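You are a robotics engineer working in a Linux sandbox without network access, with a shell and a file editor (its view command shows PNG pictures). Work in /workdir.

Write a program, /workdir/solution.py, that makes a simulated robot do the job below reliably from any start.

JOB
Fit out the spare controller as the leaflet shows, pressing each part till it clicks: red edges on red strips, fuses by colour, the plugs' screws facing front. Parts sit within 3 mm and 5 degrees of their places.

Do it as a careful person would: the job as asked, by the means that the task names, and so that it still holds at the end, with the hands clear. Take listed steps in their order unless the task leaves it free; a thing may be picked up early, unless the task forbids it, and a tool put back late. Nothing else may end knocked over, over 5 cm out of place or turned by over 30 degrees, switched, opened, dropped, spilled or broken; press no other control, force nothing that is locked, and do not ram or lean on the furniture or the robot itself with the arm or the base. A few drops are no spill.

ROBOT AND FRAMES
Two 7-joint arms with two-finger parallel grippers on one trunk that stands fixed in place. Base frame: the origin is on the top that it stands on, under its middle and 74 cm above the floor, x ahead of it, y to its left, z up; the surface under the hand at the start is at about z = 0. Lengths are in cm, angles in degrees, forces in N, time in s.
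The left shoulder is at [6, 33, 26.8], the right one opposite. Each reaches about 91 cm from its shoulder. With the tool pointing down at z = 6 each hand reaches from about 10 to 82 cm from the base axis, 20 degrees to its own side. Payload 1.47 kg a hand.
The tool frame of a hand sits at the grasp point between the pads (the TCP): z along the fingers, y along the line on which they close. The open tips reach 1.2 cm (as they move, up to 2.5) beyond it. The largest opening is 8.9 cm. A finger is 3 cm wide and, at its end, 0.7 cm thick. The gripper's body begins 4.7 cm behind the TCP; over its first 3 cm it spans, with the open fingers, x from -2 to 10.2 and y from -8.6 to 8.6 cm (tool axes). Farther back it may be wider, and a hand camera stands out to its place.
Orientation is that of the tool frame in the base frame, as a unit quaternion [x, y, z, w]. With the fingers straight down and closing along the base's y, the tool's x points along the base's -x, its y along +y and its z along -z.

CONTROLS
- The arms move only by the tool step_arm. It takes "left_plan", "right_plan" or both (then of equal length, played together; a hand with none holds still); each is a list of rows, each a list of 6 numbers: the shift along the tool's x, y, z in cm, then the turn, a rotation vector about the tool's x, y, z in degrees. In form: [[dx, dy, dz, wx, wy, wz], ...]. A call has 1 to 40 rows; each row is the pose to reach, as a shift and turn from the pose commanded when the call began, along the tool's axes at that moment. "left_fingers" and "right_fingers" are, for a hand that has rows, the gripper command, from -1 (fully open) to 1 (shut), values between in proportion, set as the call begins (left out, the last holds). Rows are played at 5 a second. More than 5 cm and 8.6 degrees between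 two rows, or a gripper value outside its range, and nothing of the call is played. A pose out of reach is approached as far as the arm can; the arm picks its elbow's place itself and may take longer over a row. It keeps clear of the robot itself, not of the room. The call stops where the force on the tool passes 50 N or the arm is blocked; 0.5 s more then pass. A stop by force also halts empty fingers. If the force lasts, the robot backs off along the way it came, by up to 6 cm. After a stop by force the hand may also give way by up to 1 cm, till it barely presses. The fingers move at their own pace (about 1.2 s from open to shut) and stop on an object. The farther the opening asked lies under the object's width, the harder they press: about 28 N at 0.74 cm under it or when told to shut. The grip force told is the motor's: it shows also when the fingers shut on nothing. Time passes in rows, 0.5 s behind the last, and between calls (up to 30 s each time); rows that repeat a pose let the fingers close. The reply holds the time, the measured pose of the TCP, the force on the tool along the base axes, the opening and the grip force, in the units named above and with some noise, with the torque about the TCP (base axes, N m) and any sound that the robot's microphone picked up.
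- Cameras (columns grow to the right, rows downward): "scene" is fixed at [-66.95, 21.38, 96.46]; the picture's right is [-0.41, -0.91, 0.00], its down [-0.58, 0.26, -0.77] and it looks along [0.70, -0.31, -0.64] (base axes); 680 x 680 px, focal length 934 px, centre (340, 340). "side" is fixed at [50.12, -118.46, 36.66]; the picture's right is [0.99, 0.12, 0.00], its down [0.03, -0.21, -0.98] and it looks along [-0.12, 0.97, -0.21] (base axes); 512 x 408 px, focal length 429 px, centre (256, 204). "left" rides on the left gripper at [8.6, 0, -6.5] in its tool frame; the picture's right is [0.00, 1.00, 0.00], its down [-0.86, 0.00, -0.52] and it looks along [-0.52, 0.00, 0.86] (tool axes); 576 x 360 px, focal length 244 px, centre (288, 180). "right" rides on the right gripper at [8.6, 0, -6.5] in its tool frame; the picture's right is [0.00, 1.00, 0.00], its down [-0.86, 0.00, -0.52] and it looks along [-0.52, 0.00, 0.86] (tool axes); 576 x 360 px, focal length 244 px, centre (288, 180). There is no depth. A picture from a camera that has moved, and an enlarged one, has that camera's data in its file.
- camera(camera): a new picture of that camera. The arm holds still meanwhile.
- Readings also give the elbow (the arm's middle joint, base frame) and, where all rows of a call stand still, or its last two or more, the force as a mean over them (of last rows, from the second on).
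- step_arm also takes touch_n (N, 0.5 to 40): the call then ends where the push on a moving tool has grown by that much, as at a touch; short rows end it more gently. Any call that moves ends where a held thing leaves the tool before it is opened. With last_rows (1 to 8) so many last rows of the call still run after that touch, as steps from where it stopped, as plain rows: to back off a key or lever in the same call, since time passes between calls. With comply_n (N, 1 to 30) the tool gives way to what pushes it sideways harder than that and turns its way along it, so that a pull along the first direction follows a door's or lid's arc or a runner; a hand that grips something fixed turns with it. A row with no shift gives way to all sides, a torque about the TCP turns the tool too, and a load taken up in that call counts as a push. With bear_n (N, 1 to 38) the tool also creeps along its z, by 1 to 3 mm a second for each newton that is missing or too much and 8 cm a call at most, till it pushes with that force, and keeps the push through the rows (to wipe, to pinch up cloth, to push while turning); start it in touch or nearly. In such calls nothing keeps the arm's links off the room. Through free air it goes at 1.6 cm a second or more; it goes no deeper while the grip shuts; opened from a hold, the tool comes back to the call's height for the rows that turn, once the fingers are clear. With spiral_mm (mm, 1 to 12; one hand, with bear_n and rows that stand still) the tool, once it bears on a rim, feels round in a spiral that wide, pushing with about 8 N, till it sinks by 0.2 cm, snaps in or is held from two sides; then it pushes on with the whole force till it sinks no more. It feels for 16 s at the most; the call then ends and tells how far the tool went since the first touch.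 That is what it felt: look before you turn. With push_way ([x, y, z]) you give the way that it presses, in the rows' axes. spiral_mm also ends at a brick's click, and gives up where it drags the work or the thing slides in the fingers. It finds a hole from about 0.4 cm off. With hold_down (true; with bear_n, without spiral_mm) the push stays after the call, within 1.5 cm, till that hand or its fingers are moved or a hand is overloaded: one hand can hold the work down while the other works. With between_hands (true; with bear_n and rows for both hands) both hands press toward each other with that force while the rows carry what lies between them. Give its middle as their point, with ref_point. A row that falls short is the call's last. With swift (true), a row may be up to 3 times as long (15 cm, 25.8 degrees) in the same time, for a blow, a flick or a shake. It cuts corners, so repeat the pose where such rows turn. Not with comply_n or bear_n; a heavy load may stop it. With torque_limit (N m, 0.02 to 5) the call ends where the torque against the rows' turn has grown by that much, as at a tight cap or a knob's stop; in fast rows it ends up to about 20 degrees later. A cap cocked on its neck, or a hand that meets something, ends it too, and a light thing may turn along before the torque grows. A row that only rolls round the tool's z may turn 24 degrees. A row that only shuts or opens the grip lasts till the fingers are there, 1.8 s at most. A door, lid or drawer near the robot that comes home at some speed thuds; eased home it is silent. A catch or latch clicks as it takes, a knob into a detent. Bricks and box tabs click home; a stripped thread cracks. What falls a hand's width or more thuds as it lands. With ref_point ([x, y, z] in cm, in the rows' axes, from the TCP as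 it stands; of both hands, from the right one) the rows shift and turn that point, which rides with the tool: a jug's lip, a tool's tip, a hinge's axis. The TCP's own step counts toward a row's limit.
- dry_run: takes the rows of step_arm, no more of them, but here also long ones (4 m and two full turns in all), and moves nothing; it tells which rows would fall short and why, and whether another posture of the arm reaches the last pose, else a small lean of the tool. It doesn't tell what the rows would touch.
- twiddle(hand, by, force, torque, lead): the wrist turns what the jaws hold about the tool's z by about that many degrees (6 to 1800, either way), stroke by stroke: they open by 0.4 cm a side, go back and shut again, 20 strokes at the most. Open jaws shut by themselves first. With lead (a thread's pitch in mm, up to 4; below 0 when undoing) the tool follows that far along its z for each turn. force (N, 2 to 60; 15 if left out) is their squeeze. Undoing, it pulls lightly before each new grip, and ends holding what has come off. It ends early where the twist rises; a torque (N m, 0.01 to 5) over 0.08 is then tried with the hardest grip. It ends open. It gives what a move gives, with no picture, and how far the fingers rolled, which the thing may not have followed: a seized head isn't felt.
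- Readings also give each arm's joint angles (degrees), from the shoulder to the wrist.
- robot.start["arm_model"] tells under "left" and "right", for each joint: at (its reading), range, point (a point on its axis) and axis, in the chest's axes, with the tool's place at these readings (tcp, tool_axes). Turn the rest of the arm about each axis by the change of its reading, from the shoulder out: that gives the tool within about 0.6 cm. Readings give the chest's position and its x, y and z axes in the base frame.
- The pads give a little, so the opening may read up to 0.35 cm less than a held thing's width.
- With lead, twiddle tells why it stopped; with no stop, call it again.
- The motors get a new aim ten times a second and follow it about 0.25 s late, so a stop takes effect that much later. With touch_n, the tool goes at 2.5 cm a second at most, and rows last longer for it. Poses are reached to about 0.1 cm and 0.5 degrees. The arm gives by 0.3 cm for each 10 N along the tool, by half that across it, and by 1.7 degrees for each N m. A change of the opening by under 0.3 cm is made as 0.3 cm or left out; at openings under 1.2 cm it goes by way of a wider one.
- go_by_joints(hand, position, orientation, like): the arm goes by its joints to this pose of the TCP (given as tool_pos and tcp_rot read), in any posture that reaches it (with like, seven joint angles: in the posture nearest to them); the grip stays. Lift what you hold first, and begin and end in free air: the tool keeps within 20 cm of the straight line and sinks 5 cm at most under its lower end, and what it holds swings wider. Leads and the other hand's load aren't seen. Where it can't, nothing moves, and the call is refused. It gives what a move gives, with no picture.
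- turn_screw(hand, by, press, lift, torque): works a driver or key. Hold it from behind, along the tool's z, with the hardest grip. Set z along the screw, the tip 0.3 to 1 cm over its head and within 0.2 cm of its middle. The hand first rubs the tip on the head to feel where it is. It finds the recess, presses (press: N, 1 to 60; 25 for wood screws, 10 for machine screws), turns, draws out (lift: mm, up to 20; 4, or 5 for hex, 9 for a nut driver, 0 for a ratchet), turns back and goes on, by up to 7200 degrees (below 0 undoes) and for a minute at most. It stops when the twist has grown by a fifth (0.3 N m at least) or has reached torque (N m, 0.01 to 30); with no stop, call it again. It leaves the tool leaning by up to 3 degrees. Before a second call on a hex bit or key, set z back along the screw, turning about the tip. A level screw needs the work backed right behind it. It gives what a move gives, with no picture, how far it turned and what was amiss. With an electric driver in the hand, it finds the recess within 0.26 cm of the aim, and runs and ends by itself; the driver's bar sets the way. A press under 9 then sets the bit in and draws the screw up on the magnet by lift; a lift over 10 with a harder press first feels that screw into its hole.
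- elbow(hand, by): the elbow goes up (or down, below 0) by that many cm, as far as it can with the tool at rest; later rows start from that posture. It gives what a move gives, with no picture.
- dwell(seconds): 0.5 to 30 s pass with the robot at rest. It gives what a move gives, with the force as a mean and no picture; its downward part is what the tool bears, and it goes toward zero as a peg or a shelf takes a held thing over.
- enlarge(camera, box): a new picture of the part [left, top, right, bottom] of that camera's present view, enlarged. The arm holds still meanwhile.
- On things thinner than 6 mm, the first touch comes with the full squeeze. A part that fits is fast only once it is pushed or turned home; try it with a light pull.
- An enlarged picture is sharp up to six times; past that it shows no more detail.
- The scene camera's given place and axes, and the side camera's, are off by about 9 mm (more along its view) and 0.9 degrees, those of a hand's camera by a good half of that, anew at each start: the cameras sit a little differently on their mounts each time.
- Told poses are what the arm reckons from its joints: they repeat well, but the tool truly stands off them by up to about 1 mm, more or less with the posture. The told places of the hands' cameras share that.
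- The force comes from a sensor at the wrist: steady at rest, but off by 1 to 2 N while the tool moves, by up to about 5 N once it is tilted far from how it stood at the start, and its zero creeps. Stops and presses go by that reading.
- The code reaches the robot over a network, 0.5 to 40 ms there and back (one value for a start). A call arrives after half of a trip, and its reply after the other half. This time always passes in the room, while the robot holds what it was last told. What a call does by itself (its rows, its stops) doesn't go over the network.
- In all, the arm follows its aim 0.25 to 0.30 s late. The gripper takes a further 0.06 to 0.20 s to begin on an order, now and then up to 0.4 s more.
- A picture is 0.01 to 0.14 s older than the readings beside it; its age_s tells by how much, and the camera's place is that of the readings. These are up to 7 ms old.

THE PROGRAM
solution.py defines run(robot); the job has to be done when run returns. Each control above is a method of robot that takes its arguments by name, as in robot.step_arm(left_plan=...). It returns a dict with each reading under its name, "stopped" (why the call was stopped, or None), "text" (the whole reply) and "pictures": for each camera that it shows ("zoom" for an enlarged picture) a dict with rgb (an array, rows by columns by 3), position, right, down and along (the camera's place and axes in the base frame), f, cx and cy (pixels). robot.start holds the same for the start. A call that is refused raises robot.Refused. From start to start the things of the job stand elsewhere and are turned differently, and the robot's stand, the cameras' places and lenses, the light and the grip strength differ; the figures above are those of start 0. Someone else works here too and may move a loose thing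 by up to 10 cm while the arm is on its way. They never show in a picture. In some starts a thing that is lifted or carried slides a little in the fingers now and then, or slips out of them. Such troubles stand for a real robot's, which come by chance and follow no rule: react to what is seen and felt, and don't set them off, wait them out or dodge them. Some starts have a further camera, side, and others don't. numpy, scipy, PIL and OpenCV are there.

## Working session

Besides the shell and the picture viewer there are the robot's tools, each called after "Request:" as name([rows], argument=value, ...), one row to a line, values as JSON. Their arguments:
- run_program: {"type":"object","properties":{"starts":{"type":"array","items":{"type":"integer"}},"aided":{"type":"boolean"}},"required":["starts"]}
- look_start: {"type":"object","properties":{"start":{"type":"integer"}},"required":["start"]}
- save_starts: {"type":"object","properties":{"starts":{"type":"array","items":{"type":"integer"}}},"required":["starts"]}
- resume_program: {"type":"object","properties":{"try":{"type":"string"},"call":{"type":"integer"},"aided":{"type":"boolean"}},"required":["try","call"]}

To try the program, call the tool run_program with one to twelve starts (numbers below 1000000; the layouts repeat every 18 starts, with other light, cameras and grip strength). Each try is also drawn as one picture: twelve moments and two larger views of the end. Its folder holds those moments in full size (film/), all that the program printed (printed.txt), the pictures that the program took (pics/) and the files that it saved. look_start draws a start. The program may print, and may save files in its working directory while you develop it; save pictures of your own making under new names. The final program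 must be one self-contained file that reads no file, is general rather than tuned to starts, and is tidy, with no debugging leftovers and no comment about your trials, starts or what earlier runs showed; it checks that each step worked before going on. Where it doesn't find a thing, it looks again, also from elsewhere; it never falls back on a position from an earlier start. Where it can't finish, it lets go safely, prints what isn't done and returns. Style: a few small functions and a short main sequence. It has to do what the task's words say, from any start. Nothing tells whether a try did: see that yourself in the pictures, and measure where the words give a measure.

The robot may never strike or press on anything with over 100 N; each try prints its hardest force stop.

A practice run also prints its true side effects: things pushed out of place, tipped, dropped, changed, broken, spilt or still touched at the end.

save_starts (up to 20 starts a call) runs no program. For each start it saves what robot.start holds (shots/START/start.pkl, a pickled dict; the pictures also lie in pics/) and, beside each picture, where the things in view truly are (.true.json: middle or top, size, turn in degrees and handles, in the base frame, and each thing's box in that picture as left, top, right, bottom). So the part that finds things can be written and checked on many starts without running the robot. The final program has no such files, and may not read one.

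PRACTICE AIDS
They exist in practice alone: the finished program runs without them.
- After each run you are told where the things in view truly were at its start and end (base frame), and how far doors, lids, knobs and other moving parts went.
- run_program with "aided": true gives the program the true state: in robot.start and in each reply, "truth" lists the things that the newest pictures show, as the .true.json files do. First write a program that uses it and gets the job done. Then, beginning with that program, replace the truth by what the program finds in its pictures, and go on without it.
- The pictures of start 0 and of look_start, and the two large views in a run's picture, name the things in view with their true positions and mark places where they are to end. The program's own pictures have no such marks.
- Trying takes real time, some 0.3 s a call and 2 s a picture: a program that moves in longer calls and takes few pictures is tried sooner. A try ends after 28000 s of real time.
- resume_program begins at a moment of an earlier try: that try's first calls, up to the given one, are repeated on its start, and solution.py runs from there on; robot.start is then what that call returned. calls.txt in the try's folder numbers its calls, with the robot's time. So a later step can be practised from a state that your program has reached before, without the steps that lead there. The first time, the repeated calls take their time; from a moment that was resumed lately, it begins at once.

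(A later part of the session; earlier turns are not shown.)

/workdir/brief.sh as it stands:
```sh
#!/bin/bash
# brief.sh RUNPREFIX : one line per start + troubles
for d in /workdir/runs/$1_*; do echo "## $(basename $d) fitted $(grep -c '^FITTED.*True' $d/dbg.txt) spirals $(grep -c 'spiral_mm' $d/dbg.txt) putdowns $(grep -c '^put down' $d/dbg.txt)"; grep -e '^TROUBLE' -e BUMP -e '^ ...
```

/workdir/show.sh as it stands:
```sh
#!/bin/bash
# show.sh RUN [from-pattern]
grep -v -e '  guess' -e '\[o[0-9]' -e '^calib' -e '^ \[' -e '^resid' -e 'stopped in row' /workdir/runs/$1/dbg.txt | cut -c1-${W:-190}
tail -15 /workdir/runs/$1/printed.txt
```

Request:
run_program(starts=[19,20,21,22,23,27,28,29,30,32,34,35], aided=true)

```text
start 19: the program ran to its end; ended at 2028 s after 1521 calls; force stops 1, the hardest at 59 N; side effects: none; picture: runs/038_start19/film.png
truly, at the start (base frame, cm): stepper driver middle [46.1, -13.1, 0.7], turned -71.0 degrees; stepper driver middle [45.3, 15.1, 0.7], turned -48.0 degrees; stepper driver middle [36.6, 12.2, 0.7], turned -99.0 degrees; stepper driver middle [35.2, 7.0, 0.7], turned -11.0 degrees; processor board middle [24.3, 9.2, 0.7], turned -134.0 degrees; relay middle [39.7, -16.8, 0.9], turned -10.0 degrees; red fuse middle [38.5, -57.3, 0.2], turned 4.0 degrees; yellow fuse middle [25.5, -38.9, 0.2], turned -42.0 degrees; small terminal plug middle [33.0, -33.5, 0.7], turned -148.0 degrees; medium terminal plug middle [27.9, -26.4, 0.7], turned 28.0 degrees; large terminal plug middle [23.2, -29.0, 1.1], turned -90.0 degrees; fan bridge middle [40.2, -31.3, 2.2], turned -85.0 degrees; fan middle [22.1, -48.5, 0.8], turned 104.0 degrees; controller leaflet middle [60.8, -8.0, 13.3], turned -95.0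 degrees; fuse holder middle [30.5, -44.5, 0.6], turned -90.0 degrees; grooved wheel middle [34.7, -65.9, 0.7], turned -90.0 degrees
truly, at the end (base frame, cm): stepper driver middle [29.3, -10.2, 2.6], turned -90.0 degrees; stepper driver middle [29.3, -15.8, 2.6], turned -90.0 degrees; stepper driver middle [29.3, -18.6, 2.6], turned -90.0 degrees; stepper driver middle [29.3, -7.4, 2.6], turned -90.0 degrees; stepper driver middle [29.3, -13.0, 2.6], turned -90.0 degrees; processor board middle [24.5, -7.8, 2.8], turned -90.0 degrees; relay middle [39.7, -16.8, 0.9], turned -10.0 degrees; red fuse middle [38.5, -57.3, 0.2], turned 4.0 degrees; yellow fuse middle [25.5, -38.9, 0.2], turned -42.0 degrees; small terminal plug middle [33.0, -33.5, 0.7], turned -148.0 degrees; medium terminal plug middle [27.9, -26.4, 0.7], turned 28.0 degrees; large terminal plug middle [23.2, -29.0, 1.1], turned -90.0 degrees; fan bridge middle [40.2, -31.3, 2.2], turned -85.0 degrees; fan middle [22.1, -48.5, 0.8], turned 104.0 degrees; whale rib middle [19.5, 46.7, 5.1], turned 0.0 degrees; fuse holder middle [30.5, -44.5, 0.6], turned -90.0 degrees
processor board: the processor board didn't click
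processor board: the processor board didn't click
processor board: the processor board is nowhere to be found
processor board: the left arm met something on its way
processor board: the processor board is nowhere to be found
processor board: the processor board is nowhere to be found
Stopped: the processor board could not be handled. Not fitted: processor board, relay, red fuse, yellow fuse, 3-pole plug, 4-pole plug, 6-pole plug, fan bridge, fan

start 20: the simulator could not run this start; take another

start 21: the simulator could not run this start; take another

start 22: the program ran to its end; ended at 1507 s after 1002 calls; force stops 1, the hardest at 62 N; side effects: none; picture: runs/038_start22/film.png
truly, at the start (base frame, cm): stepper driver middle [46.0, -17.2, 0.7], turned -6.0 degrees; stepper driver middle [22.1, -28.4, 0.7], turned 136.0 degrees; stepper driver middle [31.4, 22.8, 0.7], turned -65.0 degrees; stepper driver middle [34.7, -4.2, 0.7], turned -78.0 degrees; stepper driver middle [6.7, -20.4, 0.7], turned 134.0 degrees; processor board middle [40.7, -9.9, 0.7], turned 159.0 degrees; relay middle [14.0, 0.4, 0.9], turned -118.0 degrees; red fuse middle [50.4, -48.2, 0.2], turned -42.0 degrees; yellow fuse middle [47.2, -26.4, 0.2], turned 135.0 degrees; small terminal plug middle [45.1, -24.8, 1.1], turned -60.0 degrees; medium terminal plug middle [40.0, -29.5, 0.7], turned 29.0 degrees; large terminal plug middle [51.5, -22.9, 0.7], turned 54.0 degrees; fan bridge middle [38.8, -40.8, 2.2], turned -65.0 degrees; fan middle [66.2, -28.1, 0.8], turned 64.0 degrees; controller leaflet middle [49.0, 3.0, 13.3], turned -44.0 degrees; fuse holder middle [53.0, -38.2, 0.6], turned -45.0 degrees
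truly, at the end (base frame, cm): stepper driver middle [33.9, -20.7, 2.6], turned -45.0 degrees; stepper driver middle [29.9, -16.8, 2.6], turned -45.0 degrees; stepper driver middle [31.9, -18.7, 2.6], turned -45.0 degrees; stepper driver middle [25.9, -12.8, 2.7], turned -45.0 degrees; stepper driver middle [27.9, -14.8, 2.6], turned -44.0 degrees; processor board middle [22.7, -16.3, 2.1], turned -45.0 degrees; relay middle [27.1, -20.7, 3.0], turned 134.0 degrees; red fuse middle [29.8, -23.4, 2.4], turned 136.0 degrees; yellow fuse middle [31.7, -25.4, 2.4], turned 135.0 degrees; small terminal plug middle [28.9, -9.8, 2.4], turned -44.0 degrees; medium terminal plug middle [32.3, -13.2, 2.4], turned -45.0 degrees; large terminal plug middle [36.4, -17.3, 2.4], turned -45.0 degrees; fan bridge middle [29.9, -16.8, 3.4], turned -45.0 degrees; fan middle [29.9, -16.8, 5.8], turned 45.0 degrees
stepper driver 2: the stepper driver 2 is no longer where it was
relay: the left arm met something on its way

start 23: the program ran to its end; ended at 1568 s after 965 calls; force stops 1, the hardest at 50 N; side effects: none; picture: runs/038_start23/film.png
truly, at the start (base frame, cm): stepper driver middle [30.3, 8.8, 0.7], turned 111.0 degrees; stepper driver middle [30.4, 1.4, 0.7], turned -35.0 degrees; stepper driver middle [24.7, 25.7, 0.7], turned 80.0 degrees; stepper driver middle [46.5, 18.0, 0.7], turned -19.0 degrees; stepper driver middle [27.3, 19.7, 0.7], turned 171.0 degrees; processor board middle [39.5, 28.7, 0.7], turned -144.0 degrees; relay middle [32.4, 13.9, 0.9], turned -31.0 degrees; red fuse middle [29.7, -46.1, 1.4], turned -79.0 degrees; yellow fuse middle [28.9, -42.2, 1.4], turned -79.0 degrees; small terminal plug middle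 [17.5, -28.4, 1.1], turned -98.0 degrees; medium terminal plug middle [17.2, -14.3, 1.1], turned -73.0 degrees; large terminal plug middle [32.9, -27.9, 1.1], turned -99.0 degrees; fan bridge middle [52.3, -42.4, 2.2], turned 133.0 degrees; fan middle [36.7, -51.2, 0.8], turned 121.0 degrees; controller leaflet middle [53.6, -9.3, 13.3], turned -90.0 degrees; fuse holder middle [29.3, -44.1, 0.6], turned -79.0 degrees
truly, at the end (base frame, cm): stepper driver middle [29.3, -10.2, 2.6], turned -90.0 degrees; stepper driver middle [29.3, -7.4, 2.6], turned -90.0 degrees; stepper driver middle [29.3, -15.8, 2.6], turned -90.0 degrees; stepper driver middle [29.3, -18.6, 2.6], turned -91.0 degrees; stepper driver middle [29.3, -13.0, 2.6], turned -89.0 degrees; processor board middle [24.5, -7.6, 2.1], turned -90.0 degrees; relay middle [24.5, -13.8, 3.0], turned 90.0 degrees; red fuse middle [24.5, -17.6, 2.4], turned -90.0 degrees; yellow fuse middle [24.5, -20.4, 2.4], turned -89.0 degrees; small terminal plug middle [33.5, -7.4, 2.4], turned -90.0 degrees; medium terminal plug middle [33.5, -12.2, 2.4], turned -90.0 degrees; large terminal plug middle [33.5, -18.0, 2.4], turned -90.0 degrees; fan bridge middle [29.3, -13.0, 3.4], turned -90.0 degrees; fan middle [29.3, -13.0, 5.8], turned 180.0 degrees; whale rib middle [19.5, 46.7, 5.1], turned 0.0 degrees; fuse holder middle [29.3, -44.1, 0.6], turned -79.0 degrees
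stepper driver 2: the fingers missed the stepper driver 2
processor board: the processor board didn't click

start 27: the simulator could not run this start; take another

start 28: the program ran to its end; ended at 2479 s after 1847 calls; force stops 1, the hardest at 50 N; side effects: none; picture: runs/038_start28/film.png
truly, at the start (base frame, cm): stepper driver middle [24.8, 20.3, 0.7], turned 163.0 degrees; stepper driver middle [35.1, 7.1, 0.7], turned 3.0 degrees; stepper driver middle [41.8, -16.3, 0.7], turned 178.0 degrees; stepper driver middle [9.7, -0.4, 0.7], turned 94.0 degrees; stepper driver middle [39.8, -9.9, 0.7], turned 107.0 degrees; processor board middle [44.4, 14.9, 0.7], turned 11.0 degrees; relay middle [44.5, 0.6, 0.9], turned 172.0 degrees; red fuse middle [37.6, -38.9, 0.2], turned -26.0 degrees; yellow fuse middle [20.9, -27.0, 0.2], turned -6.0 degrees; small terminal plug middle [37.1, -31.7, 1.1], turned -61.0 degrees; medium terminal plug middle [30.7, -28.0, 0.7], turned -46.0 degrees; large terminal plug middle [43.0, -27.7, 0.7], turned -135.0 degrees; fan bridge middle [47.9, -42.7, 2.2], turned 180.0 degrees; fan middle [14.9, -39.2, 0.8], turned 29.0 degrees; fuse holder middle [30.5, -44.5, 0.6], turned -90.0 degrees; grooved wheel middle [34.7, -65.9, 0.7], turned -90.0 degrees
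truly, at the end (base frame, cm): stepper driver middle [29.3, -15.8, 2.6], turned -90.0 degrees; stepper driver middle [29.3, -10.2, 2.6], turned -90.0 degrees; stepper driver middle [29.3, -7.4, 2.6], turned -90.0 degrees; stepper driver middle [29.3, -12.9, 2.7], turned -90.0 degrees; stepper driver middle [29.3, -18.6, 2.6], turned -90.0 degrees; processor board middle [24.5, -7.6, 2.1], turned -91.0 degrees; relay middle [24.5, -13.8, 3.0], turned 90.0 degrees; red fuse middle [24.5, -17.6, 2.4], turned -89.0 degrees; yellow fuse middle [24.5, -20.4, 2.4], turned 89.0 degrees; small terminal plug middle [33.5, -7.4, 2.4], turned -90.0 degrees; medium terminal plug middle [33.5, -12.2, 2.4], turned 90.0 degrees; large terminal plug middle [26.3, -18.9, 2.2], turned -178.0 degrees; fan bridge middle [44.9, -48.1, 2.2], turned -179.0 degrees; fan middle [14.9, -39.2, 0.8], turned 29.0 degrees; whale rib middle [19.5, 46.7, 5.1], turned 0.0 degrees; fuse holder middle [30.5, -44.5, 0.6], turned -90.0 degrees
stepper driver 2: the stepper driver 2 slipped out of the fingers
stepper driver 2: no hand can get at the stepper driver 2
stepper driver 5: the stepper driver 5 slipped out of the fingers
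red fuse: the other hand missed the red fuse
3-pole plug: the 3-pole plug is nowhere to be found
3-pole plug: the 3-pole plug is nowhere to be found
3-pole plug: the 3-pole plug is nowhere to be found
3-pole plug: the 3-pole plug is nowhere to be found
4-pole plug: the 4-pole plug slipped out of the fingers
6-pole plug: the 6-pole plug slipped out of the fingers
6-pole plug: the 6-pole plug is nowhere to be found
6-pole plug: the 6-pole plug is nowhere to be found
6-pole plug: the 6-pole plug is nowhere to be found
6-pole plug: the 6-pole plug is nowhere to be found
6-pole plug: the 6-pole plug is nowhere to be found
Stopped: the 6-pole plug could not be handled. Not fitted: 6-pole plug, fan bridge, fan

start 29: the program ran to its end; ended at 1528 s after 961 calls; force stops 2, the hardest at 50 N; side effects: none; picture: runs/038_start29/film.png
truly, at the start (base frame, cm): stepper driver middle [36.4, 21.5, 0.7], turned -20.0 degrees; stepper driver middle [40.5, -7.9, 0.7], turned -163.0 degrees; stepper driver middle [42.5, -19.1, 0.7], turned 3.0 degrees; stepper driver middle [16.8, -12.5, 0.7], turned -120.0 degrees; stepper driver middle [36.3, -28.3, 0.7], turned 9.0 degrees; processor board middle [18.3, 11.9, 0.7], turned -106.0 degrees; relay middle [33.9, 26.7, 0.9], turned -144.0 degrees; red fuse middle [37.2, -38.9, 0.2], turned -160.0 degrees; yellow fuse middle [26.9, -34.9, 0.2], turned -166.0 degrees; small terminal plug middle [19.4, -26.3, 1.1], turned -109.0 degrees; medium terminal plug middle [28.6, -28.2, 0.7], turned 12.0 degrees; large terminal plug middle [38.3, -18.8, 1.1], turned -90.0 degrees; fan bridge middle [46.8, -47.1, 2.2], turned -9.0 degrees; fan middle [12.9, -22.8, 0.8], turned -19.0 degrees; controller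 leaflet middle [57.8, -11.8, 13.3], turned -88.0 degrees; fuse holder middle [30.5, -44.5, 0.6], turned -90.0 degrees
truly, at the end (base frame, cm): stepper driver middle [29.3, -18.6, 2.6], turned -90.0 degrees; stepper driver middle [29.3, -10.2, 2.6], turned -90.0 degrees; stepper driver middle [29.3, -13.0, 2.6], turned -89.0 degrees; stepper driver middle [29.3, -7.4, 2.6], turned -89.0 degrees; stepper driver middle [29.3, -15.8, 2.6], turned -90.0 degrees; processor board middle [24.5, -7.5, 2.2], turned -90.0 degrees; relay middle [24.5, -13.8, 3.0], turned 91.0 degrees; red fuse middle [24.5, -17.6, 2.4], turned 90.0 degrees; yellow fuse middle [24.5, -20.4, 2.4], turned 90.0 degrees; small terminal plug middle [33.5, -7.4, 2.4], turned -90.0 degrees; medium terminal plug middle [33.5, -12.2, 2.4], turned -90.0 degrees; large terminal plug middle [33.5, -18.0, 2.4], turned -90.0 degrees; fan bridge middle [29.3, -13.0, 3.4], turned 90.0 degrees; fan middle [29.3, -13.0, 5.8], turned 0.0 degrees; fuse holder middle [30.5, -44.5, 0.6], turned -90.0 degrees
stepper driver 3: the stepper driver 3 is no longer where it was

start 30: the program ran to its end; ended at 1214 s after 823 calls; force stops 0; side effects: none; picture: runs/038_start30/film.png
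truly, at the start (base frame, cm): stepper driver middle [20.4, 8.7, 0.7], turned -162.0 degrees; stepper driver middle [26.0, 11.6, 0.7], turned 45.0 degrees; stepper driver middle [16.7, -20.0, 0.7], turned -112.0 degrees; stepper driver middle [16.6, -11.3, 0.7], turned 132.0 degrees; stepper driver middle [32.5, 9.5, 0.7], turned -79.0 degrees; processor board middle [36.0, -4.8, 0.7], turned -113.0 degrees; relay middle [39.4, -11.9, 0.9], turned 66.0 degrees; red fuse middle [50.4, -43.8, 1.4], turned -37.0 degrees; yellow fuse middle [38.4, -35.2, 0.2], turned -97.0 degrees; small terminal plug middle [53.7, -35.2, 0.7], turned -112.0 degrees; medium terminal plug middle [40.3, -39.2, 1.1], turned -29.0 degrees; large terminal plug middle [50.4, -28.9, 1.1], turned -45.0 degrees; fan bridge middle [54.0, -24.3, 2.2], turned -37.0 degrees; fan middle [59.9, -41.7, 0.8], turned 142.0 degrees; controller leaflet middle [57.1, -3.5, 13.3], turned -49.0 degrees; fuse holder middle [48.8, -42.6, 0.6], turned -37.0 degrees
truly, at the end (base frame, cm): stepper driver middle [37.4, -24.2, 2.6], turned -44.0 degrees; stepper driver middle [35.5, -22.3, 2.6], turned -45.0 degrees; stepper driver middle [29.5, -16.3, 2.6], turned -45.0 degrees; stepper driver middle [31.5, -18.3, 2.6], turned -45.0 degrees; stepper driver middle [33.5, -20.3, 2.6], turned -45.0 degrees; processor board middle [26.2, -19.8, 2.1], turned -45.0 degrees; relay middle [30.6, -24.3, 3.0], turned -45.0 degrees; red fuse middle [33.3, -26.9, 2.4], turned -45.0 degrees; yellow fuse middle [35.3, -28.9, 2.4], turned 135.0 degrees; small terminal plug middle [32.5, -13.4, 2.4], turned -45.0 degrees; medium terminal plug middle [35.9, -16.7, 2.4], turned -45.0 degrees; large terminal plug middle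 [40.0, -20.8, 2.4], turned -45.0 degrees; fan bridge middle [33.5, -20.3, 3.4], turned -45.0 degrees; fan middle [33.5, -20.3, 5.8], turned -135.0 degrees; fuse holder middle [48.8, -42.6, 0.6], turned -37.0 degrees
relay: the fingers missed the relay

start 32: the program ran to its end; ended at 1409 s after 919 calls; force stops 0; side effects: none; picture: runs/038_start32/film.png
truly, at the start (base frame, cm): stepper driver middle [36.7, -1.1, 0.7], turned 48.0 degrees; stepper driver middle [20.2, 18.8, 0.7], turned -172.0 degrees; stepper driver middle [9.5, -3.5, 0.7], turned 39.0 degrees; stepper driver middle [45.0, -11.5, 0.7], turned 94.0 degrees; stepper driver middle [25.1, 3.1, 0.7], turned -125.0 degrees; processor board middle [15.3, 10.3, 0.7], turned -111.0 degrees; relay middle [26.5, 28.4, 0.9], turned -19.0 degrees; red fuse middle [42.2, -40.0, 0.2], turned 172.0 degrees; yellow fuse middle [42.1, -22.7, 0.2], turned -92.0 degrees; small terminal plug middle [19.6, -24.3, 1.1], turned -32.0 degrees; medium terminal plug middle [34.8, -18.9, 1.1], turned -19.0 degrees; large terminal plug middle [41.1, -14.6, 1.1], turned -11.0 degrees; fan bridge middle [55.5, -25.7, 2.2], turned 113.0 degrees; fan middle [29.8, -36.4, 0.8], turned 62.0 degrees; controller leaflet middle [48.9, 7.3, 13.3], turned -40.0 degrees; fuse holder middle [46.0, -31.1, 0.6], turned -45.0 degrees
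truly, at the end (base frame, cm): stepper driver middle [22.8, -9.7, 2.6], turned -45.0 degrees; stepper driver middle [24.8, -11.7, 2.6], turned -46.0 degrees; stepper driver middle [26.8, -13.6, 2.6], turned -45.0 degrees; stepper driver middle [20.9, -7.7, 2.6], turned -45.0 degrees; stepper driver middle [18.9, -5.7, 2.6], turned -45.0 degrees; processor board middle [15.6, -9.2, 2.2], turned -46.0 degrees; relay middle [20.0, -13.6, 3.0], turned -45.0 degrees; red fuse middle [22.7, -16.3, 2.4], turned 136.0 degrees; yellow fuse middle [24.7, -18.3, 2.4], turned -44.0 degrees; small terminal plug middle [21.9, -2.7, 2.4], turned -46.0 degrees; medium terminal plug middle [25.2, -6.1, 2.4], turned -45.0 degrees; large terminal plug middle [29.3, -10.2, 2.4], turned -45.0 degrees; fan bridge middle [22.8, -9.7, 3.4], turned 135.0 degrees; fan middle [22.8, -9.7, 5.8], turned 135.0 degrees; controller leaflet middle [48.9, 7.3, 13.3], turned -40.0 degrees; fuse holder middle [46.0, -31.1, 0.6], turned -45.0 degrees
stepper driver 2: the stepper driver 2 is no longer where it was

start 34: the program ran to its end; ended at 1604 s after 1021 calls; force stops 2, the hardest at 50 N; side effects: none; picture: runs/038_start34/film.png
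truly, at the start (base frame, cm): stepper driver middle [42.0, -7.8, 0.7], turned -56.0 degrees; stepper driver middle [42.6, 11.5, 0.7], turned -62.0 degrees; stepper driver middle [17.7, 3.7, 0.7], turned 110.0 degrees; stepper driver middle [35.6, 3.9, 0.7], turned 125.0 degrees; stepper driver middle [40.7, -12.7, 0.7], turned 43.0 degrees; processor board middle [49.2, 10.3, 0.7], turned 156.0 degrees; relay middle [31.9, 9.6, 0.9], turned -159.0 degrees; red fuse middle [30.0, -52.3, 0.2], turned 153.0 degrees; yellow fuse middle [21.0, -40.5, 1.4], turned -57.0 degrees; small terminal plug middle [29.7, -37.8, 1.1], turned -61.0 degrees; medium terminal plug middle [18.6, -17.3, 1.1], turned -69.0 degrees; large terminal plug middle [33.5, -29.1, 0.7], turned 91.0 degrees; fan bridge middle [41.6, -31.7, 2.2], turned -102.0 degrees; fan middle [38.3, -55.3, 0.8], turned -67.0 degrees; controller leaflet middle [59.0, -17.4, 13.3], turned -84.0 degrees; grooved wheel middle [34.7, -65.9, 0.7], turned -90.0 degrees
truly, at the end (base frame, cm): stepper driver middle [29.3, -7.4, 2.6], turned -90.0 degrees; stepper driver middle [29.3, -10.2, 2.6], turned -90.0 degrees; stepper driver middle [29.3, -18.6, 2.6], turned -90.0 degrees; stepper driver middle [29.3, -15.8, 2.6], turned -90.0 degrees; stepper driver middle [29.3, -13.0, 2.6], turned -90.0 degrees; processor board middle [24.5, -7.6, 2.1], turned -90.0 degrees; relay middle [24.5, -13.8, 3.0], turned 90.0 degrees; red fuse middle [24.5, -17.6, 2.4], turned 89.0 degrees; yellow fuse middle [24.5, -20.4, 2.4], turned -90.0 degrees; small terminal plug middle [33.5, -7.4, 2.4], turned -90.0 degrees; medium terminal plug middle [33.5, -12.2, 2.4], turned -90.0 degrees; large terminal plug middle [33.5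, -18.0, 2.4], turned -90.0 degrees; fan bridge middle [29.3, -13.0, 3.4], turned -90.0 degrees; fan middle [29.3, -13.0, 5.8], turned 0.0 degrees; whale rib middle [19.5, 46.7, 5.1], turned 0.0 degrees; fuse holder middle [22.2, -42.3, 0.6], turned -57.0 degrees
relay: the fingers missed the relay

start 35: the program ran to its end; ended at 2171 s after 1335 calls; force stops 1, the hardest at 67 N; side effects: none; picture: runs/038_start35/film.png
truly, at the start (base frame, cm): stepper driver middle [40.3, -7.3, 0.7], turned 60.0 degrees; stepper driver middle [20.4, -10.4, 0.7], turned 116.0 degrees; stepper driver middle [29.7, 10.9, 0.7], turned -167.0 degrees; stepper driver middle [46.5, 12.3, 0.7], turned 94.0 degrees; stepper driver middle [37.0, 1.5, 0.7], turned -95.0 degrees; processor board middle [13.2, -1.9, 0.7], turned 81.0 degrees; relay middle [38.5, 12.5, 0.9], turned -11.0 degrees; red fuse middle [40.7, -51.7, 0.2], turned 88.0 degrees; yellow fuse middle [21.5, -37.3, 0.2], turned -168.0 degrees; small terminal plug middle [24.1, -29.9, 1.1], turned -94.0 degrees; medium terminal plug middle [33.6, -29.3, 1.1], turned -88.0 degrees; large terminal plug middle [43.2, -30.0, 1.1], turned -107.0 degrees; fan bridge middle [25.1, -56.7, 2.2], turned 4.0 degrees; fan middle [38.1, -43.9, 0.8], turned -121.0 degrees; fuse holder middle [30.5, -44.5, 0.6], turned -90.0 degrees; controller leaflet middle [59.8, -15.2, 13.3], turned -90.0 degrees
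truly, at the end (base frame, cm): stepper driver middle [29.3, -13.0, 2.6], turned -91.0 degrees; stepper driver middle [29.3, -15.8, 2.6], turned -90.0 degrees; stepper driver middle [29.3, -10.2, 2.6], turned -91.0 degrees; stepper driver middle [29.3, -18.6, 2.7], turned -90.0 degrees; stepper driver middle [29.3, -7.4, 2.6], turned -90.0 degrees; processor board middle [24.5, -7.6, 2.1], turned -90.0 degrees; relay middle [24.5, -13.8, 3.0], turned -90.0 degrees; red fuse middle [24.5, -17.6, 2.4], turned 90.0 degrees; yellow fuse middle [24.5, -20.4, 2.4], turned 90.0 degrees; small terminal plug middle [33.5, -7.4, 2.4], turned -89.0 degrees; medium terminal plug middle [33.5, -12.2, 2.4], turned -90.0 degrees; large terminal plug middle [33.5, -18.0, 2.4], turned -90.0 degrees; fan bridge middle [29.3, -13.0, 3.4], turned 90.0 degrees; fan middle [29.3, -13.0, 5.8], turned -90.0 degrees; whale rib middle [19.5, 46.7, 5.1], turned 0.0 degrees; fuse holder middle [30.5, -44.5, 0.6], turned -90.0 degrees
stepper driver 2: the fingers missed the stepper driver 2
processor board: the processor board didn't click
processor board: the processor board didn't click
processor board: the processor board didn't click
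yellow fuse: the yellow fuse didn't click
```

```bash
cd /workdir; ls runs | tail -12; N=30 W=330 ./brief.sh 038 | grep -v "nowhere"
```

```text
037_start13
038_start19
038_start21
038_start22
038_start23
038_start27
038_start28
038_start29
038_start30
038_start32
038_start34
038_start35
## 038_start19 fitted 5 spirals 2 putdowns 0
TROUBLE processor board the processor board didn't click t=636
   BUMP {'hand': 'left', 'position': [46.3, 59.1, 14.5], 'like': [-28.1, 10.8, 5.8, 119.7, -32.3, 58.1, 117.4], 'orientation': [0.5, 0.8, 0.1, -0.2]} [('left_tool_pos', [46.11, 58.57, 16.38]), ('left_wrist_force', [-1.3, -0.4, 2.6]), ('left_joint angles', [-24.7, 5.4, 2.5, 124.3, -33.2, 54.3, 118.5]), ('right_tool_pos', [27.03, 
TROUBLE processor board the left arm met something on its way t=1285
## 038_start21 fitted 12 spirals 4 putdowns 1
TROUBLE stepper driver 2 the stepper driver 2 is no longer where it was t=239
## 038_start22 fitted 14 spirals 1 putdowns 3
TROUBLE stepper driver 2 the stepper driver 2 is no longer where it was t=193
   BUMP {'hand': 'left', 'position': [41.6, -19.4, 12.6], 'like': [37.1, 64.0, 0.1, 49.6, 52.2, 99.5, -54.2], 'orientation': [0.6, -0.6, -0.2, 0.5]} [('left_tool_pos', [42.49, -17.25, 16.17]), ('left_wrist_force', [0.2, 0.4, 0.5]), ('left_joint angles', [35.0, 57.6, 2.4, 53.3, 46.5, 99.8, -54.1]), ('right_tool_pos', [27.01, -20.
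TROUBLE relay the left arm met something on its way t=743
## 038_start23 fitted 14 spirals 6 putdowns 1
TROUBLE stepper driver 2 the fingers missed the stepper driver 2 t=246
TROUBLE processor board the processor board didn't click t=789
   BUMP {'bear_n': 28, 'push_way': [-0.0, -0.0, 1.0], 'comply_n': 1} [('left_tool_pos', [24.53, -13.83, 7.11]), ('left_wrist_force', [0.5, 0.0, 0.2]), ('left_joint angles', [65.5, 19.6, 2.9, 119.4, -1.3, 41.8, -111.3]), ('right_tool_pos', [31.27, -23.63, 16.45]), ('right_wrist_force', [0.4, -0.1, 0.6]), ('right_joint angles', [5
## 038_start27 fitted 11 spirals 2 putdowns 2
   ~ go_by_joints #400 t=607.7 ['heard: thud', 'stopped (left hand): the held thing left the tool; the commanded pose is now the measured one']
TROUBLE stepper driver 5 the stepper driver 5 slipped out of the fingers t=608
## 038_start28 fitted 11 spirals 3 putdowns 3
   ~ go_by_joints #179 t=245.6 ['stopped (left hand): the held thing left the tool; the commanded pose is now the measured one']
TROUBLE stepper driver 2 the stepper driver 2 slipped out of the fingers t=246
TROUBLE stepper driver 2 no hand can get at the stepper driver 2 t=257
   ~ go_by_joints #428 t=637.2 ['heard: thud', 'stopped (left hand): the held thing left the tool; the commanded pose is now the measured one']
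TROUBLE stepper driver 5 the stepper driver 5 slipped out of the fingers t=637
   BUMP {'bear_n': 28, 'push_way': [-0.0, -0.0, 1.0], 'comply_n': 1} [('left_tool_pos', [24.57, -13.91, 7.07]), ('left_wrist_force', [1.4, 0.4, 0.5]), ('left_joint angles', [65.0, 20.0, 3.5, 118.9, -1.6, 42.2, -110.9]), ('right_tool_pos', [31.93, -24.33, 16.63]), ('right_wrist_force', [1.2, 0.1, 0.0]), ('right_joint angles', [4.
TROUBLE red fuse the other hand missed the red fuse t=1020
   ~ step_arm #1281 t=1828.9 ['stopped in row 5 (right hand): the held thing left the tool; the commanded pose is now the measured ']
TROUBLE 4-pole plug the 4-pole plug slipped out of the fingers t=1829
   ~ go_by_joints #1384 t=2005.8 ['stopped (left hand): the held thing left the tool; the commanded pose is now the measured one']
TROUBLE 6-pole plug the 6-pole plug slipped out of the fingers t=2006
## 038_start29 fitted 14 spirals 5 putdowns 1
   BUMP {'bear_n': 28, 'push_way': [-0.0, 0.0, 1.0], 'comply_n': 1} [('left_tool_pos', [38.99, 0.74, 13.29]), ('left_wrist_force', [0.0, -0.2, 0.1]), ('left_joint angles', [22.1, 11.3, -1.1, 134.3, 74.6, 64.5, -71.4]), ('right_tool_pos', [29.33, -10.39, 6.2]), ('right_wrist_force', [-0.2, 0.0, 0.4]), ('right_joint angles', [40.6
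TROUBLE stepper driver 3 the stepper driver 3 is no longer where it was t=427
   BUMP {'bear_n': 28, 'push_way': [0.0, 0.0, 1.0], 'comply_n': 1} [('left_tool_pos', [24.51, -13.84, 7.04]), ('left_wrist_force', [0.2, -0.3, 0.5]), ('left_joint angles', [66.3, 19.6, 2.3, 119.5, -1.5, 41.7, 70.9]), ('right_tool_pos', [35.22, -24.62, 12.93]), ('right_wrist_force', [-0.3, 0.0, 0.1]), ('right_joint angles', [-11.
## 038_start30 fitted 14 spirals 1 putdowns 1
TROUBLE relay the fingers missed the relay t=590
## 038_start32 fitted 14 spirals 5 putdowns 0
TROUBLE stepper driver 2 the stepper driver 2 is no longer where it was t=216
## 038_start34 fitted 14 spirals 4 putdowns 1
   BUMP {'bear_n': 28, 'push_way': [0.0, -0.0, 1.0], 'comply_n': 1} [('left_tool_pos', [40.87, 5.15, 13.4]), ('left_wrist_force', [0.0, -0.4, -0.1]), ('left_joint angles', [16.5, 12.6, -3.2, 132.1, 68.2, 70.0, -72.1]), ('right_tool_pos', [29.31, -7.48, 6.15]), ('right_wrist_force', [0.1, 0.4, 0.5]), ('right_joint angles', [44.8,
   BUMP {'bear_n': 28, 'push_way': [0.0, 0.0, 1.0], 'comply_n': 1} [('left_tool_pos', [29.32, -15.68, 6.19]), ('left_wrist_force', [-0.8, 0.9, 2.2]), ('left_joint angles', [67.5, 25.9, -3.4, 111.6, 2.5, 42.5, 152.6]), ('right_tool_pos', [35.95, -26.67, 15.82]), ('right_wrist_force', [-0.7, 0.0, -0.2]), ('right_joint angles', [-1
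TROUBLE relay the fingers missed the relay t=760
## 038_start35 fitted 14 spirals 6 putdowns 4
   BUMP {'left_fingers': 1.0} [('left_tool_pos', [19.49, -10.79, 4.1]), ('left_wrist_force', [0.5, 0.0, 1.0]), ('left_joint angles', [72.9, 18.3, 4.6, 127.6, -24.5, 39.8, -147.3]), ('right_tool_pos', [26.97, -38.59, 39.19]), ('right_wrist_force', [-0.1, 0.6, 0.0]), ('right_joint angles', [-14.7, -48.2, -0.1, 128.1, -0.2, 99.9, -
TROUBLE stepper driver 2 the fingers missed the stepper driver 2 t=303
TROUBLE processor board the processor board didn't click t=871
TROUBLE processor board the processor board didn't click t=946
TROUBLE processor board the processor board didn't click t=1016
TROUBLE yellow fuse the yellow fuse didn't click t=1481
```

```bash
cd /workdir; for s in 19 23 35; do echo "#### $s"; ./show.sh 038_start$s | sed -n '/===== processor/,/===== relay/p' | grep -v 'inspect' | cut -c1-150 | head -${N:-48}; done
```

```text
#### 19
===== processor board t=571.5 cpu 107
ways ['1.2 r top 1.4', '1.4 l top 1.4', '1.6 r top 1.4', '1.8 r top 1.4']
hover right [ 0.04 -0.04 -0.01 -0.23 -0.07 -0.28] share 0.77 tilt 1
grasp 5.08 5.05 27.7 [ 0.4 -0.2  0.1]
track [[-0.04, 0.08, 0.0, 0.13, 0.41, 0.37], [-0.0, 0.0, 0.0, 0.0, 0.0, 0.0]] [0.735]
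track [[-0.01, -0.04, -0.0, -0.27, -0.74, -0.1], [0.01, 0.02, 0.02, -0.02, -0.0, -0.05], [-0.03, 0.04, 0.09, 0.0, 0.08, 0.08]] [0.511 0.719 0.545 0.77
track [[-0.01, 0.0, 0.02, 0.01, 0.03, 0.02], [0.02, 0.03, 0.02, -0.01, 0.02, -0.05], [-0.02, 0.03, 0.08, 0.01, 0.09, 0.08]] [0.549 0.729 0.552 0.768]
lined [-0.01  0.02  0.79  0.18 -0.02  0.09] rim 0.59 seat [-5.4  -4.    1.46]
  bear 5 {} [-5.47 -4.02  2.01] [-0.7  0.1  4.5] t=616
  bear 15 {} [-5.48 -4.02  1.93] [-0.7 -1.9 15.6] t=617
  bear 11 {'spiral_mm': 2} [-5.43 -4.02  1.94] [ 1.3 -0.5  1.1] t=625
  bear 15 {} [-5.46 -4.02  1.84] [-0.1 -2.4 16.2] t=627
  bear 20 {} [-5.43 -4.01  1.71] [-0.1 -0.1 18.7] t=629
  bear 24 {} [-5.23 -3.99  1.19] [ 0.2 -1.8 22.5] t=630
  bear 2 {} [-5.25 -3.99  1.22] [ 2.3 -1.7  3. ] t=632
track [[0.0, 0.08, -0.22, 11.02, -0.06, 0.29], [0.01, 0.03, 0.0, 0.01, 0.05, -0.05], [-0.02, 0.04, 0.08, 0.01, 0.09, 0.05]] [0.729 0.841 0.648 0.801]
seated [-0.04 -0.    0.4   0.01 11.02 -0.11] proud 0.87 False
FITTED processor board False t=636
TROUBLE processor board the processor board didn't click t=636
ways ['1.3 r top 1.4', '1.9 l top 1.4', '2.4 l top 1.4', '2.5 l top 1.4']
hover right [ 0.01  0.03  0.    0.06 -0.04  0.05] share 0.73 tilt 11
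grasp 5.08 5.05 27.2 [0.5 0.3 0. ]
track [[-0.02, 0.03, -0.0, 0.06, 0.76, -0.2], [-0.0, 0.0, -0.0, 0.0, 0.0, -0.0]] [0.711]
track [[-0.04, -0.01, 0.0, 0.07, -0.93, 0.2], [0.03, 0.03, -0.0, -0.03, 0.01, -0.06], [-0.01, 0.03, 0.01, -0.04, -0.01, 0.04]] [0.488 0.713 0.606 0.83
track [[0.0, -0.01, -0.0, 0.15, 0.02, 0.07], [0.01, 0.03, 0.01, -0.02, 0.01, -0.06], [-0.01, 0.03, 0.02, -0.04, -0.01, 0.04]] [0.498 0.714 0.612 0.831
lined [-0.02 -0.03  0.72 -0.19 -0.11  0.19] rim 0.59 seat [-5.4  -4.    1.46]
  bear 5 {} [-5.47 -4.04  2.03] [1.7 0.3 2.7] t=679
  bear 15 {} [-5.46 -3.99  1.87] [-0.7 -0.9 14.6] t=681
  bear 20 {} [-5.29 -4.02  1.36] [-0.8 -3.3 21.9] t=682
  bear 24 {} [-5.33 -3.97  1.09] [ 0.   0.2 22. ] t=684
  bear 2 {} [-5.34 -3.96  1.13] [ 3.  -0.3  2.4] t=686
track [[0.01, 0.08, -0.15, 4.99, -1.51, -0.21], [0.02, 0.03, 0.01, 0.03, 0.05, -0.06], [-0.01, 0.02, 0.01, -0.04, -0.02, 0.05]] [0.208 0.806 0.234 0.8
FITTED processor board False t=689
TROUBLE processor board the processor board didn't click t=689
TROUBLE processor board the processor board is nowhere to be found t=987
   ~ go_by_joints #1009 t=1284.9 ['stopped (left hand): the force on the tool passed its limit at 59 N (the readings are from after the']
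   BUMP {'hand': 'left', 'position': [46.3, 59.1, 14.5], 'like': [-28.1, 10.8, 5.8, 119.7, -32.3, 58.1, 117.4], 'orientation': [0.5, 0.8, 0.1, -0.2]} 
TROUBLE processor board the left arm met something on its way t=1285
TROUBLE processor board the processor board is nowhere to be found t=1675
TROUBLE processor board the processor board is nowhere to be found t=2018
processor board: the processor board didn't click
processor board: the processor board didn't click
processor board: the processor board is nowhere to be found
processor board: the left arm met something on its way
processor board: the processor board is nowhere to be found
processor board: the processor board is nowhere to be found
Stopped: the processor board could not be handled. Not fitted: processor board, relay, red fuse, yellow fuse, 3-pole plug, 4-pole plug, 6-pole plug, f
#### 23
===== processor board t=682.9 cpu 114
ways ['1.4 r top 1.4', '1.8 l top 1.4', '1.9 l top 1.4', '2.3 l top 1.4']
hover right [-0.05 -0.17  0.01 -0.32  0.02  0.04] share 0.76 tilt 0
grasp 5.08 5.05 27.0 [-0.3  0.1  0.5]
track [[0.03, 0.11, -0.01, 0.16, 0.0, 0.42], [0.0, 0.0, -0.0, 0.0, 0.0, 0.0]] [0.815]
track [[-0.0, 0.03, -0.07, -0.34, -0.36, -0.53], [-0.01, -0.04, 0.11, -0.01, 0.01, 0.0], [-0.05, 0.07, 0.01, -0.03, 0.03, 0.07]] [0.589 0.803 0.637 0.
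track [[0.01, 0.0, 0.05, -0.04, -0.05, 0.11], [0.01, -0.06, 0.01, -0.02, 0.01, -0.05], [-0.04, 0.06, 0.0, -0.03, 0.05, 0.07]] [0.597 0.836 0.656 0.818
lined [-0.01 -0.01  0.8   0.05 -0.07 -0.04] rim 0.59 seat [-5.4  -4.    1.46]
  bear 5 {} [-5.43 -4.04  2.06] [-1.1  0.2  5.3] t=759
  bear 15 {} [-5.45 -4.03  1.95] [-0.2 -1.9 15.4] t=761
   ~ step_arm #489 t=778.0 ['the right tool went since the first touch: [0.01, 0.02, -0.03]']
  bear 11 {'spiral_mm': 2} [-5.44 -4.02  1.93] [-2.8 -7.1 11.4] t=778
  bear 15 {} [-5.43 -4.02  1.91] [ 0.3 -1.4 13.8] t=780
  bear 20 {} [-5.4  -4.02  1.76] [ 0.1  0.5 16.5] t=782
  bear 24 {} [-5.22 -4.    1.3 ] [-1.4 -1.3 23.9] t=784
  bear 2 {} [-5.25 -4.01  1.33] [0.6 2.4 2.7] t=786
track [[-0.01, 0.09, -0.26, 11.78, 0.69, 0.25], [0.02, -0.07, -0.01, -0.01, 0.03, -0.03], [-0.03, 0.06, 0.0, -0.0, 0.02, 0.06]] [0.75  0.883 0.731 0.8
seated [-0.04 -0.    0.44  1.05 11.76 -0.27] proud 0.96 False
FITTED processor board False t=789
TROUBLE processor board the processor board didn't click t=789
ways ['1.2 r top 1.4', '1.3 l top 1.4', '2.7 l top 1.4', '3.0 l top 1.4']
hover right [-0.04 -0.   -0.01  0.07 -0.06 -0.01] share 0.79 tilt 12
grasp 5.08 5.05 26.5 [0.3 0.3 1. ]
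track [[-0.03, 0.02, -0.0, -0.01, -0.06, -0.04], [-0.0, 0.0, -0.0, -0.0, -0.0, -0.0]] [0.767]
track [[0.01, 0.04, 0.02, 0.25, -0.29, 0.13], [0.01, -0.05, -0.0, -0.05, 0.02, -0.03], [-0.02, 0.09, 0.02, -0.04, 0.06, 0.07]] [0.603 0.844 0.67  0.82
track [[-0.01, 0.01, 0.01, 0.07, 0.07, -0.07], [0.02, -0.08, -0.01, -0.03, 0.01, -0.03], [-0.03, 0.09, 0.02, -0.03, 0.05, 0.08]] [0.597 0.829 0.658 0.
lined [ 0.06 -0.    0.76  0.02 -0.26  0.12] rim 0.59 seat [-5.4  -4.    1.46]
  bear 5 {} [-5.43 -4.02  2.03] [-0.8  0.4  5.4] t=831
  bear 15 {} [-5.4  -4.03  1.93] [-0.4 -1.8 16.7] t=833
   ~ step_arm #529 t=849.8 ['the right tool went since the first touch: [0.01, -0.14, 0.01]']
  bear 11 {'spiral_mm': 2} [-5.35 -4.01  1.93] [-1.6  3.7  7.5] t=850
  bear 15 {} [-5.37 -4.02  1.91] [-1.1 -0.7 15.9] t=852
  bear 20 {} [-5.36 -4.01  1.89] [ 1.1 -0.6 19.3] t=854
  bear 24 {} [-5.32 -3.98  1.62] [ 0.  -1.1 22.2] t=856
  bear 2 {} [-5.32 -3.99  1.62] [ 2.8  2.1 -0.7] t=858
track [[0.0, 0.05, -0.19, 4.7, -0.7, -0.65], [0.02, -0.06, -0.01, 0.0, 0.01, -0.04], [-0.01, 0.09, 0.01, -0.01, 0.04, 0.05]] [0.815 0.874 0.695 0.851]
seated [ 0.   -0.01  0.37 -0.82  4.66  0.74] proud 0.58 False
  bear 15 {} [-5.68 -3.96  5.46] [-0.8 -1.6 15.4] t=874
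  bear 22 {} [-5.66 -3.98  5.34] [ 0.9  0.2 20. ] t=876
  bear 28 {} [-5.64 -3.98  5.23] [-0.6 -0.1 28.9] t=878
   ~ step_arm #548 t=880.2 ['heard: snap']
  bear 33 {} [-5.8  -3.98  4.91] [-1.   1.4 32.3] t=880
  bear 33 {} [-5.82 -3.98  4.89] [ 0.8 -0.9 34.9] t=882
  bear 2 {} [-5.52 -4.18  5.21] [0.2 1.6 2.6] t=884
track [[-0.01, 0.02, -0.0, -0.14, 0.08, -0.52], [-0.0, -0.06, -0.0, 0.03, 0.03, -0.03], [-0.01, 0.08, 0.01, -0.0, 0.01, 0.05]] [0.751 0.888 0.777 0.86
seated [ 0.02 -0.    0.    0.06 -0.13  0.53] proud 0.01 True
FITTED processor board True t=887
===== relay t=887.3 cpu 149
#### 35
===== processor board t=746.4 cpu 170
ways []
ways ['1.9 l loose 1.4', '2.1 r loose 1.4', '2.1 r loose 1.4', '2.1 r loose 1.4']
hover left [ 0.03 -0.01  0.   -0.06  0.04  0.03] share 0.86 tilt 36
table at -0.002661333844087288
grasp 5.08 5.089961117529573 27.4 [1.2 1.5 5.2]
put down [21.  6.  0.] 0 22
ways ['1.6 r top 1.4', '1.6 r top 1.4', '1.8 l top 1.4', '2.0 l top 1.4']
hover right [-0.01  0.02 -0.01 -0.43  0.02 -0.21] share 0.79 tilt 0
grasp 5.08 5.05 27.4 [-0.5  1.  -0.3]
track [[0.11, 0.07, 0.06, -0.58, 2.39, -0.44], [0.0, 0.0, 0.0, -0.0, 0.0, -0.0]] [0.599]
track [[0.02, -0.01, -0.09, 0.4, -2.82, 0.54], [-0.0, -0.01, -0.01, 0.03, 0.01, 0.0], [0.02, 0.0, 0.06, -0.0, -0.09, 0.07]] [0.606 0.832 0.626 0.777]
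track [[0.0, 0.04, 0.03, -0.12, 0.16, -0.36], [0.01, -0.03, -0.01, 0.02, -0.05, -0.01], [0.02, -0.0, 0.07, -0.01, -0.09, 0.07]] [0.578 0.804 0.597 0.7
lined [-0.05  0.04  0.76  0.09  0.14  0.08] rim 0.59 seat [-5.4  -4.    1.46]
  bear 5 {} [-5.47 -4.    2.04] [-1.6  0.7  4.3] t=860
  bear 15 {} [-5.49 -4.01  1.9 ] [-1.  -0.3 14.2] t=862
  bear 20 {} [-5.31 -4.    1.37] [-0.1  1.3 14.3] t=864
  bear 24 {} [-5.27 -4.01  1.22] [ 0.4  1.5 22.2] t=866
  bear 2 {} [-5.27 -4.02  1.24] [-0.4  3.5  1.1] t=868
track [[0.01, -0.07, -0.21, -10.94, -0.01, 0.36], [-0.01, -0.03, 0.0, 0.02, -0.02, -0.01], [0.02, -0.0, 0.07, -0.03, -0.08, 0.03]] [0.823 0.813 0.671 
seated [-0.06 -0.01  0.39  0.09 10.94 -0.39] proud 0.87 False
FITTED processor board False t=871
TROUBLE processor board the processor board didn't click t=871
ways ['1.3 r top 1.4', '1.5 l top 1.4', '2.2 l top 1.4', '2.4 l top 1.4']
hover right [ 0.01 -0.    0.    0.23  0.07 -0.23] share 0.82 tilt 11
grasp 5.08 5.05 27.4 [-0.3  1.1  0.1]
track [[-0.05, 0.03, -0.26, 0.19, -11.39, 0.23], [-0.0, 0.0, -0.0, 0.0, -0.0, 0.0]] [0.562]
track [[0.04, 0.01, 0.28, -0.4, 11.3, -0.29], [0.0, -0.01, -0.0, 0.04, -0.04, -0.04], [0.0, -0.0, 0.05, -0.05, -0.07, 0.06]] [0.573 0.824 0.574 0.78 ]
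track [[-0.04, -0.03, -0.03, 0.03, -0.5, -0.0], [0.02, -0.02, -0.01, -0.03, -0.03, -0.01], [0.02, 0.0, 0.06, -0.01, -0.11, 0.08]] [0.619 0.828 0.605 0
lined [ 0.03 -0.01  0.76 -0.14  0.05  0.06] rim 0.59 seat [-5.4  -4.    1.46]
  bear 5 {} [-5.42 -4.01  2.01] [-0.5  0.6  4.7] t=916
  bear 15 {} [-5.45 -4.01  1.94] [ 0.4  0.3 14.1] t=918
   ~ step_arm #631 t=935.2 ['the right tool went since the first touch: [0.0, 0.02, -0.12]']
  bear 11 {'spiral_mm': 2} [-5.43 -4.02  1.79] [-0.3 -5.1  9.6] t=935
  bear 15 {} [-5.42 -4.01  1.78] [-1.  -1.3 16. ] t=937
  bear 20 {} [-5.36 -4.    1.66] [-1.7 -0.2 19.3] t=939
  bear 24 {} [-5.23 -4.    1.22] [-2.8  0.7 22.5] t=941
  bear 2 {} [-5.25 -3.99  1.25] [-1.3  0.   4.5] t=943
track [[0.01, -0.07, -0.18, -10.18, -0.09, 0.21], [0.0, -0.01, 0.0, 0.02, 0.0, -0.02], [0.01, -0.0, 0.05, -0.04, -0.1, 0.04]] [0.811 0.818 0.65  0.826
seated [-0.05 -0.    0.36  0.17 10.17 -0.34] proud 0.81 False
FITTED processor board False t=946
TROUBLE processor board the processor board didn't click t=946
ways ['2.1 l top 1.4', '2.5 r top 1.4', '3.4 l top 1.4', '3.5 l top 1.4']
hover left [-0.03  0.06  0.    0.45  0.01 -0.3 ] share 0.80 tilt 10
grasp 5.08 5.05 27.6 [-0.7 -1.9  2.2]
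track [[0.02, 0.02, 0.08, 0.2, 3.04, -0.12], [0.0, 0.0, 0.0, 0.0, 0.0, -0.0]] [0.701]
track [[0.01, -0.03, -0.08, -0.31, -2.84, -0.36], [-0.03, 0.02, -0.0, -0.06, -0.03, 0.01], [0.07, -0.0, -0.01, -0.02, 0.0, 0.01]] [0.643 0.817 0.549 0
track [[0.03, 0.01, -0.03, 0.02, -0.11, -0.14], [-0.05, 0.06, -0.01, -0.07, -0.02, 0.03], [0.08, -0.01, -0.0, -0.02, 0.01, -0.01]] [0.528 0.815 0.515 
```

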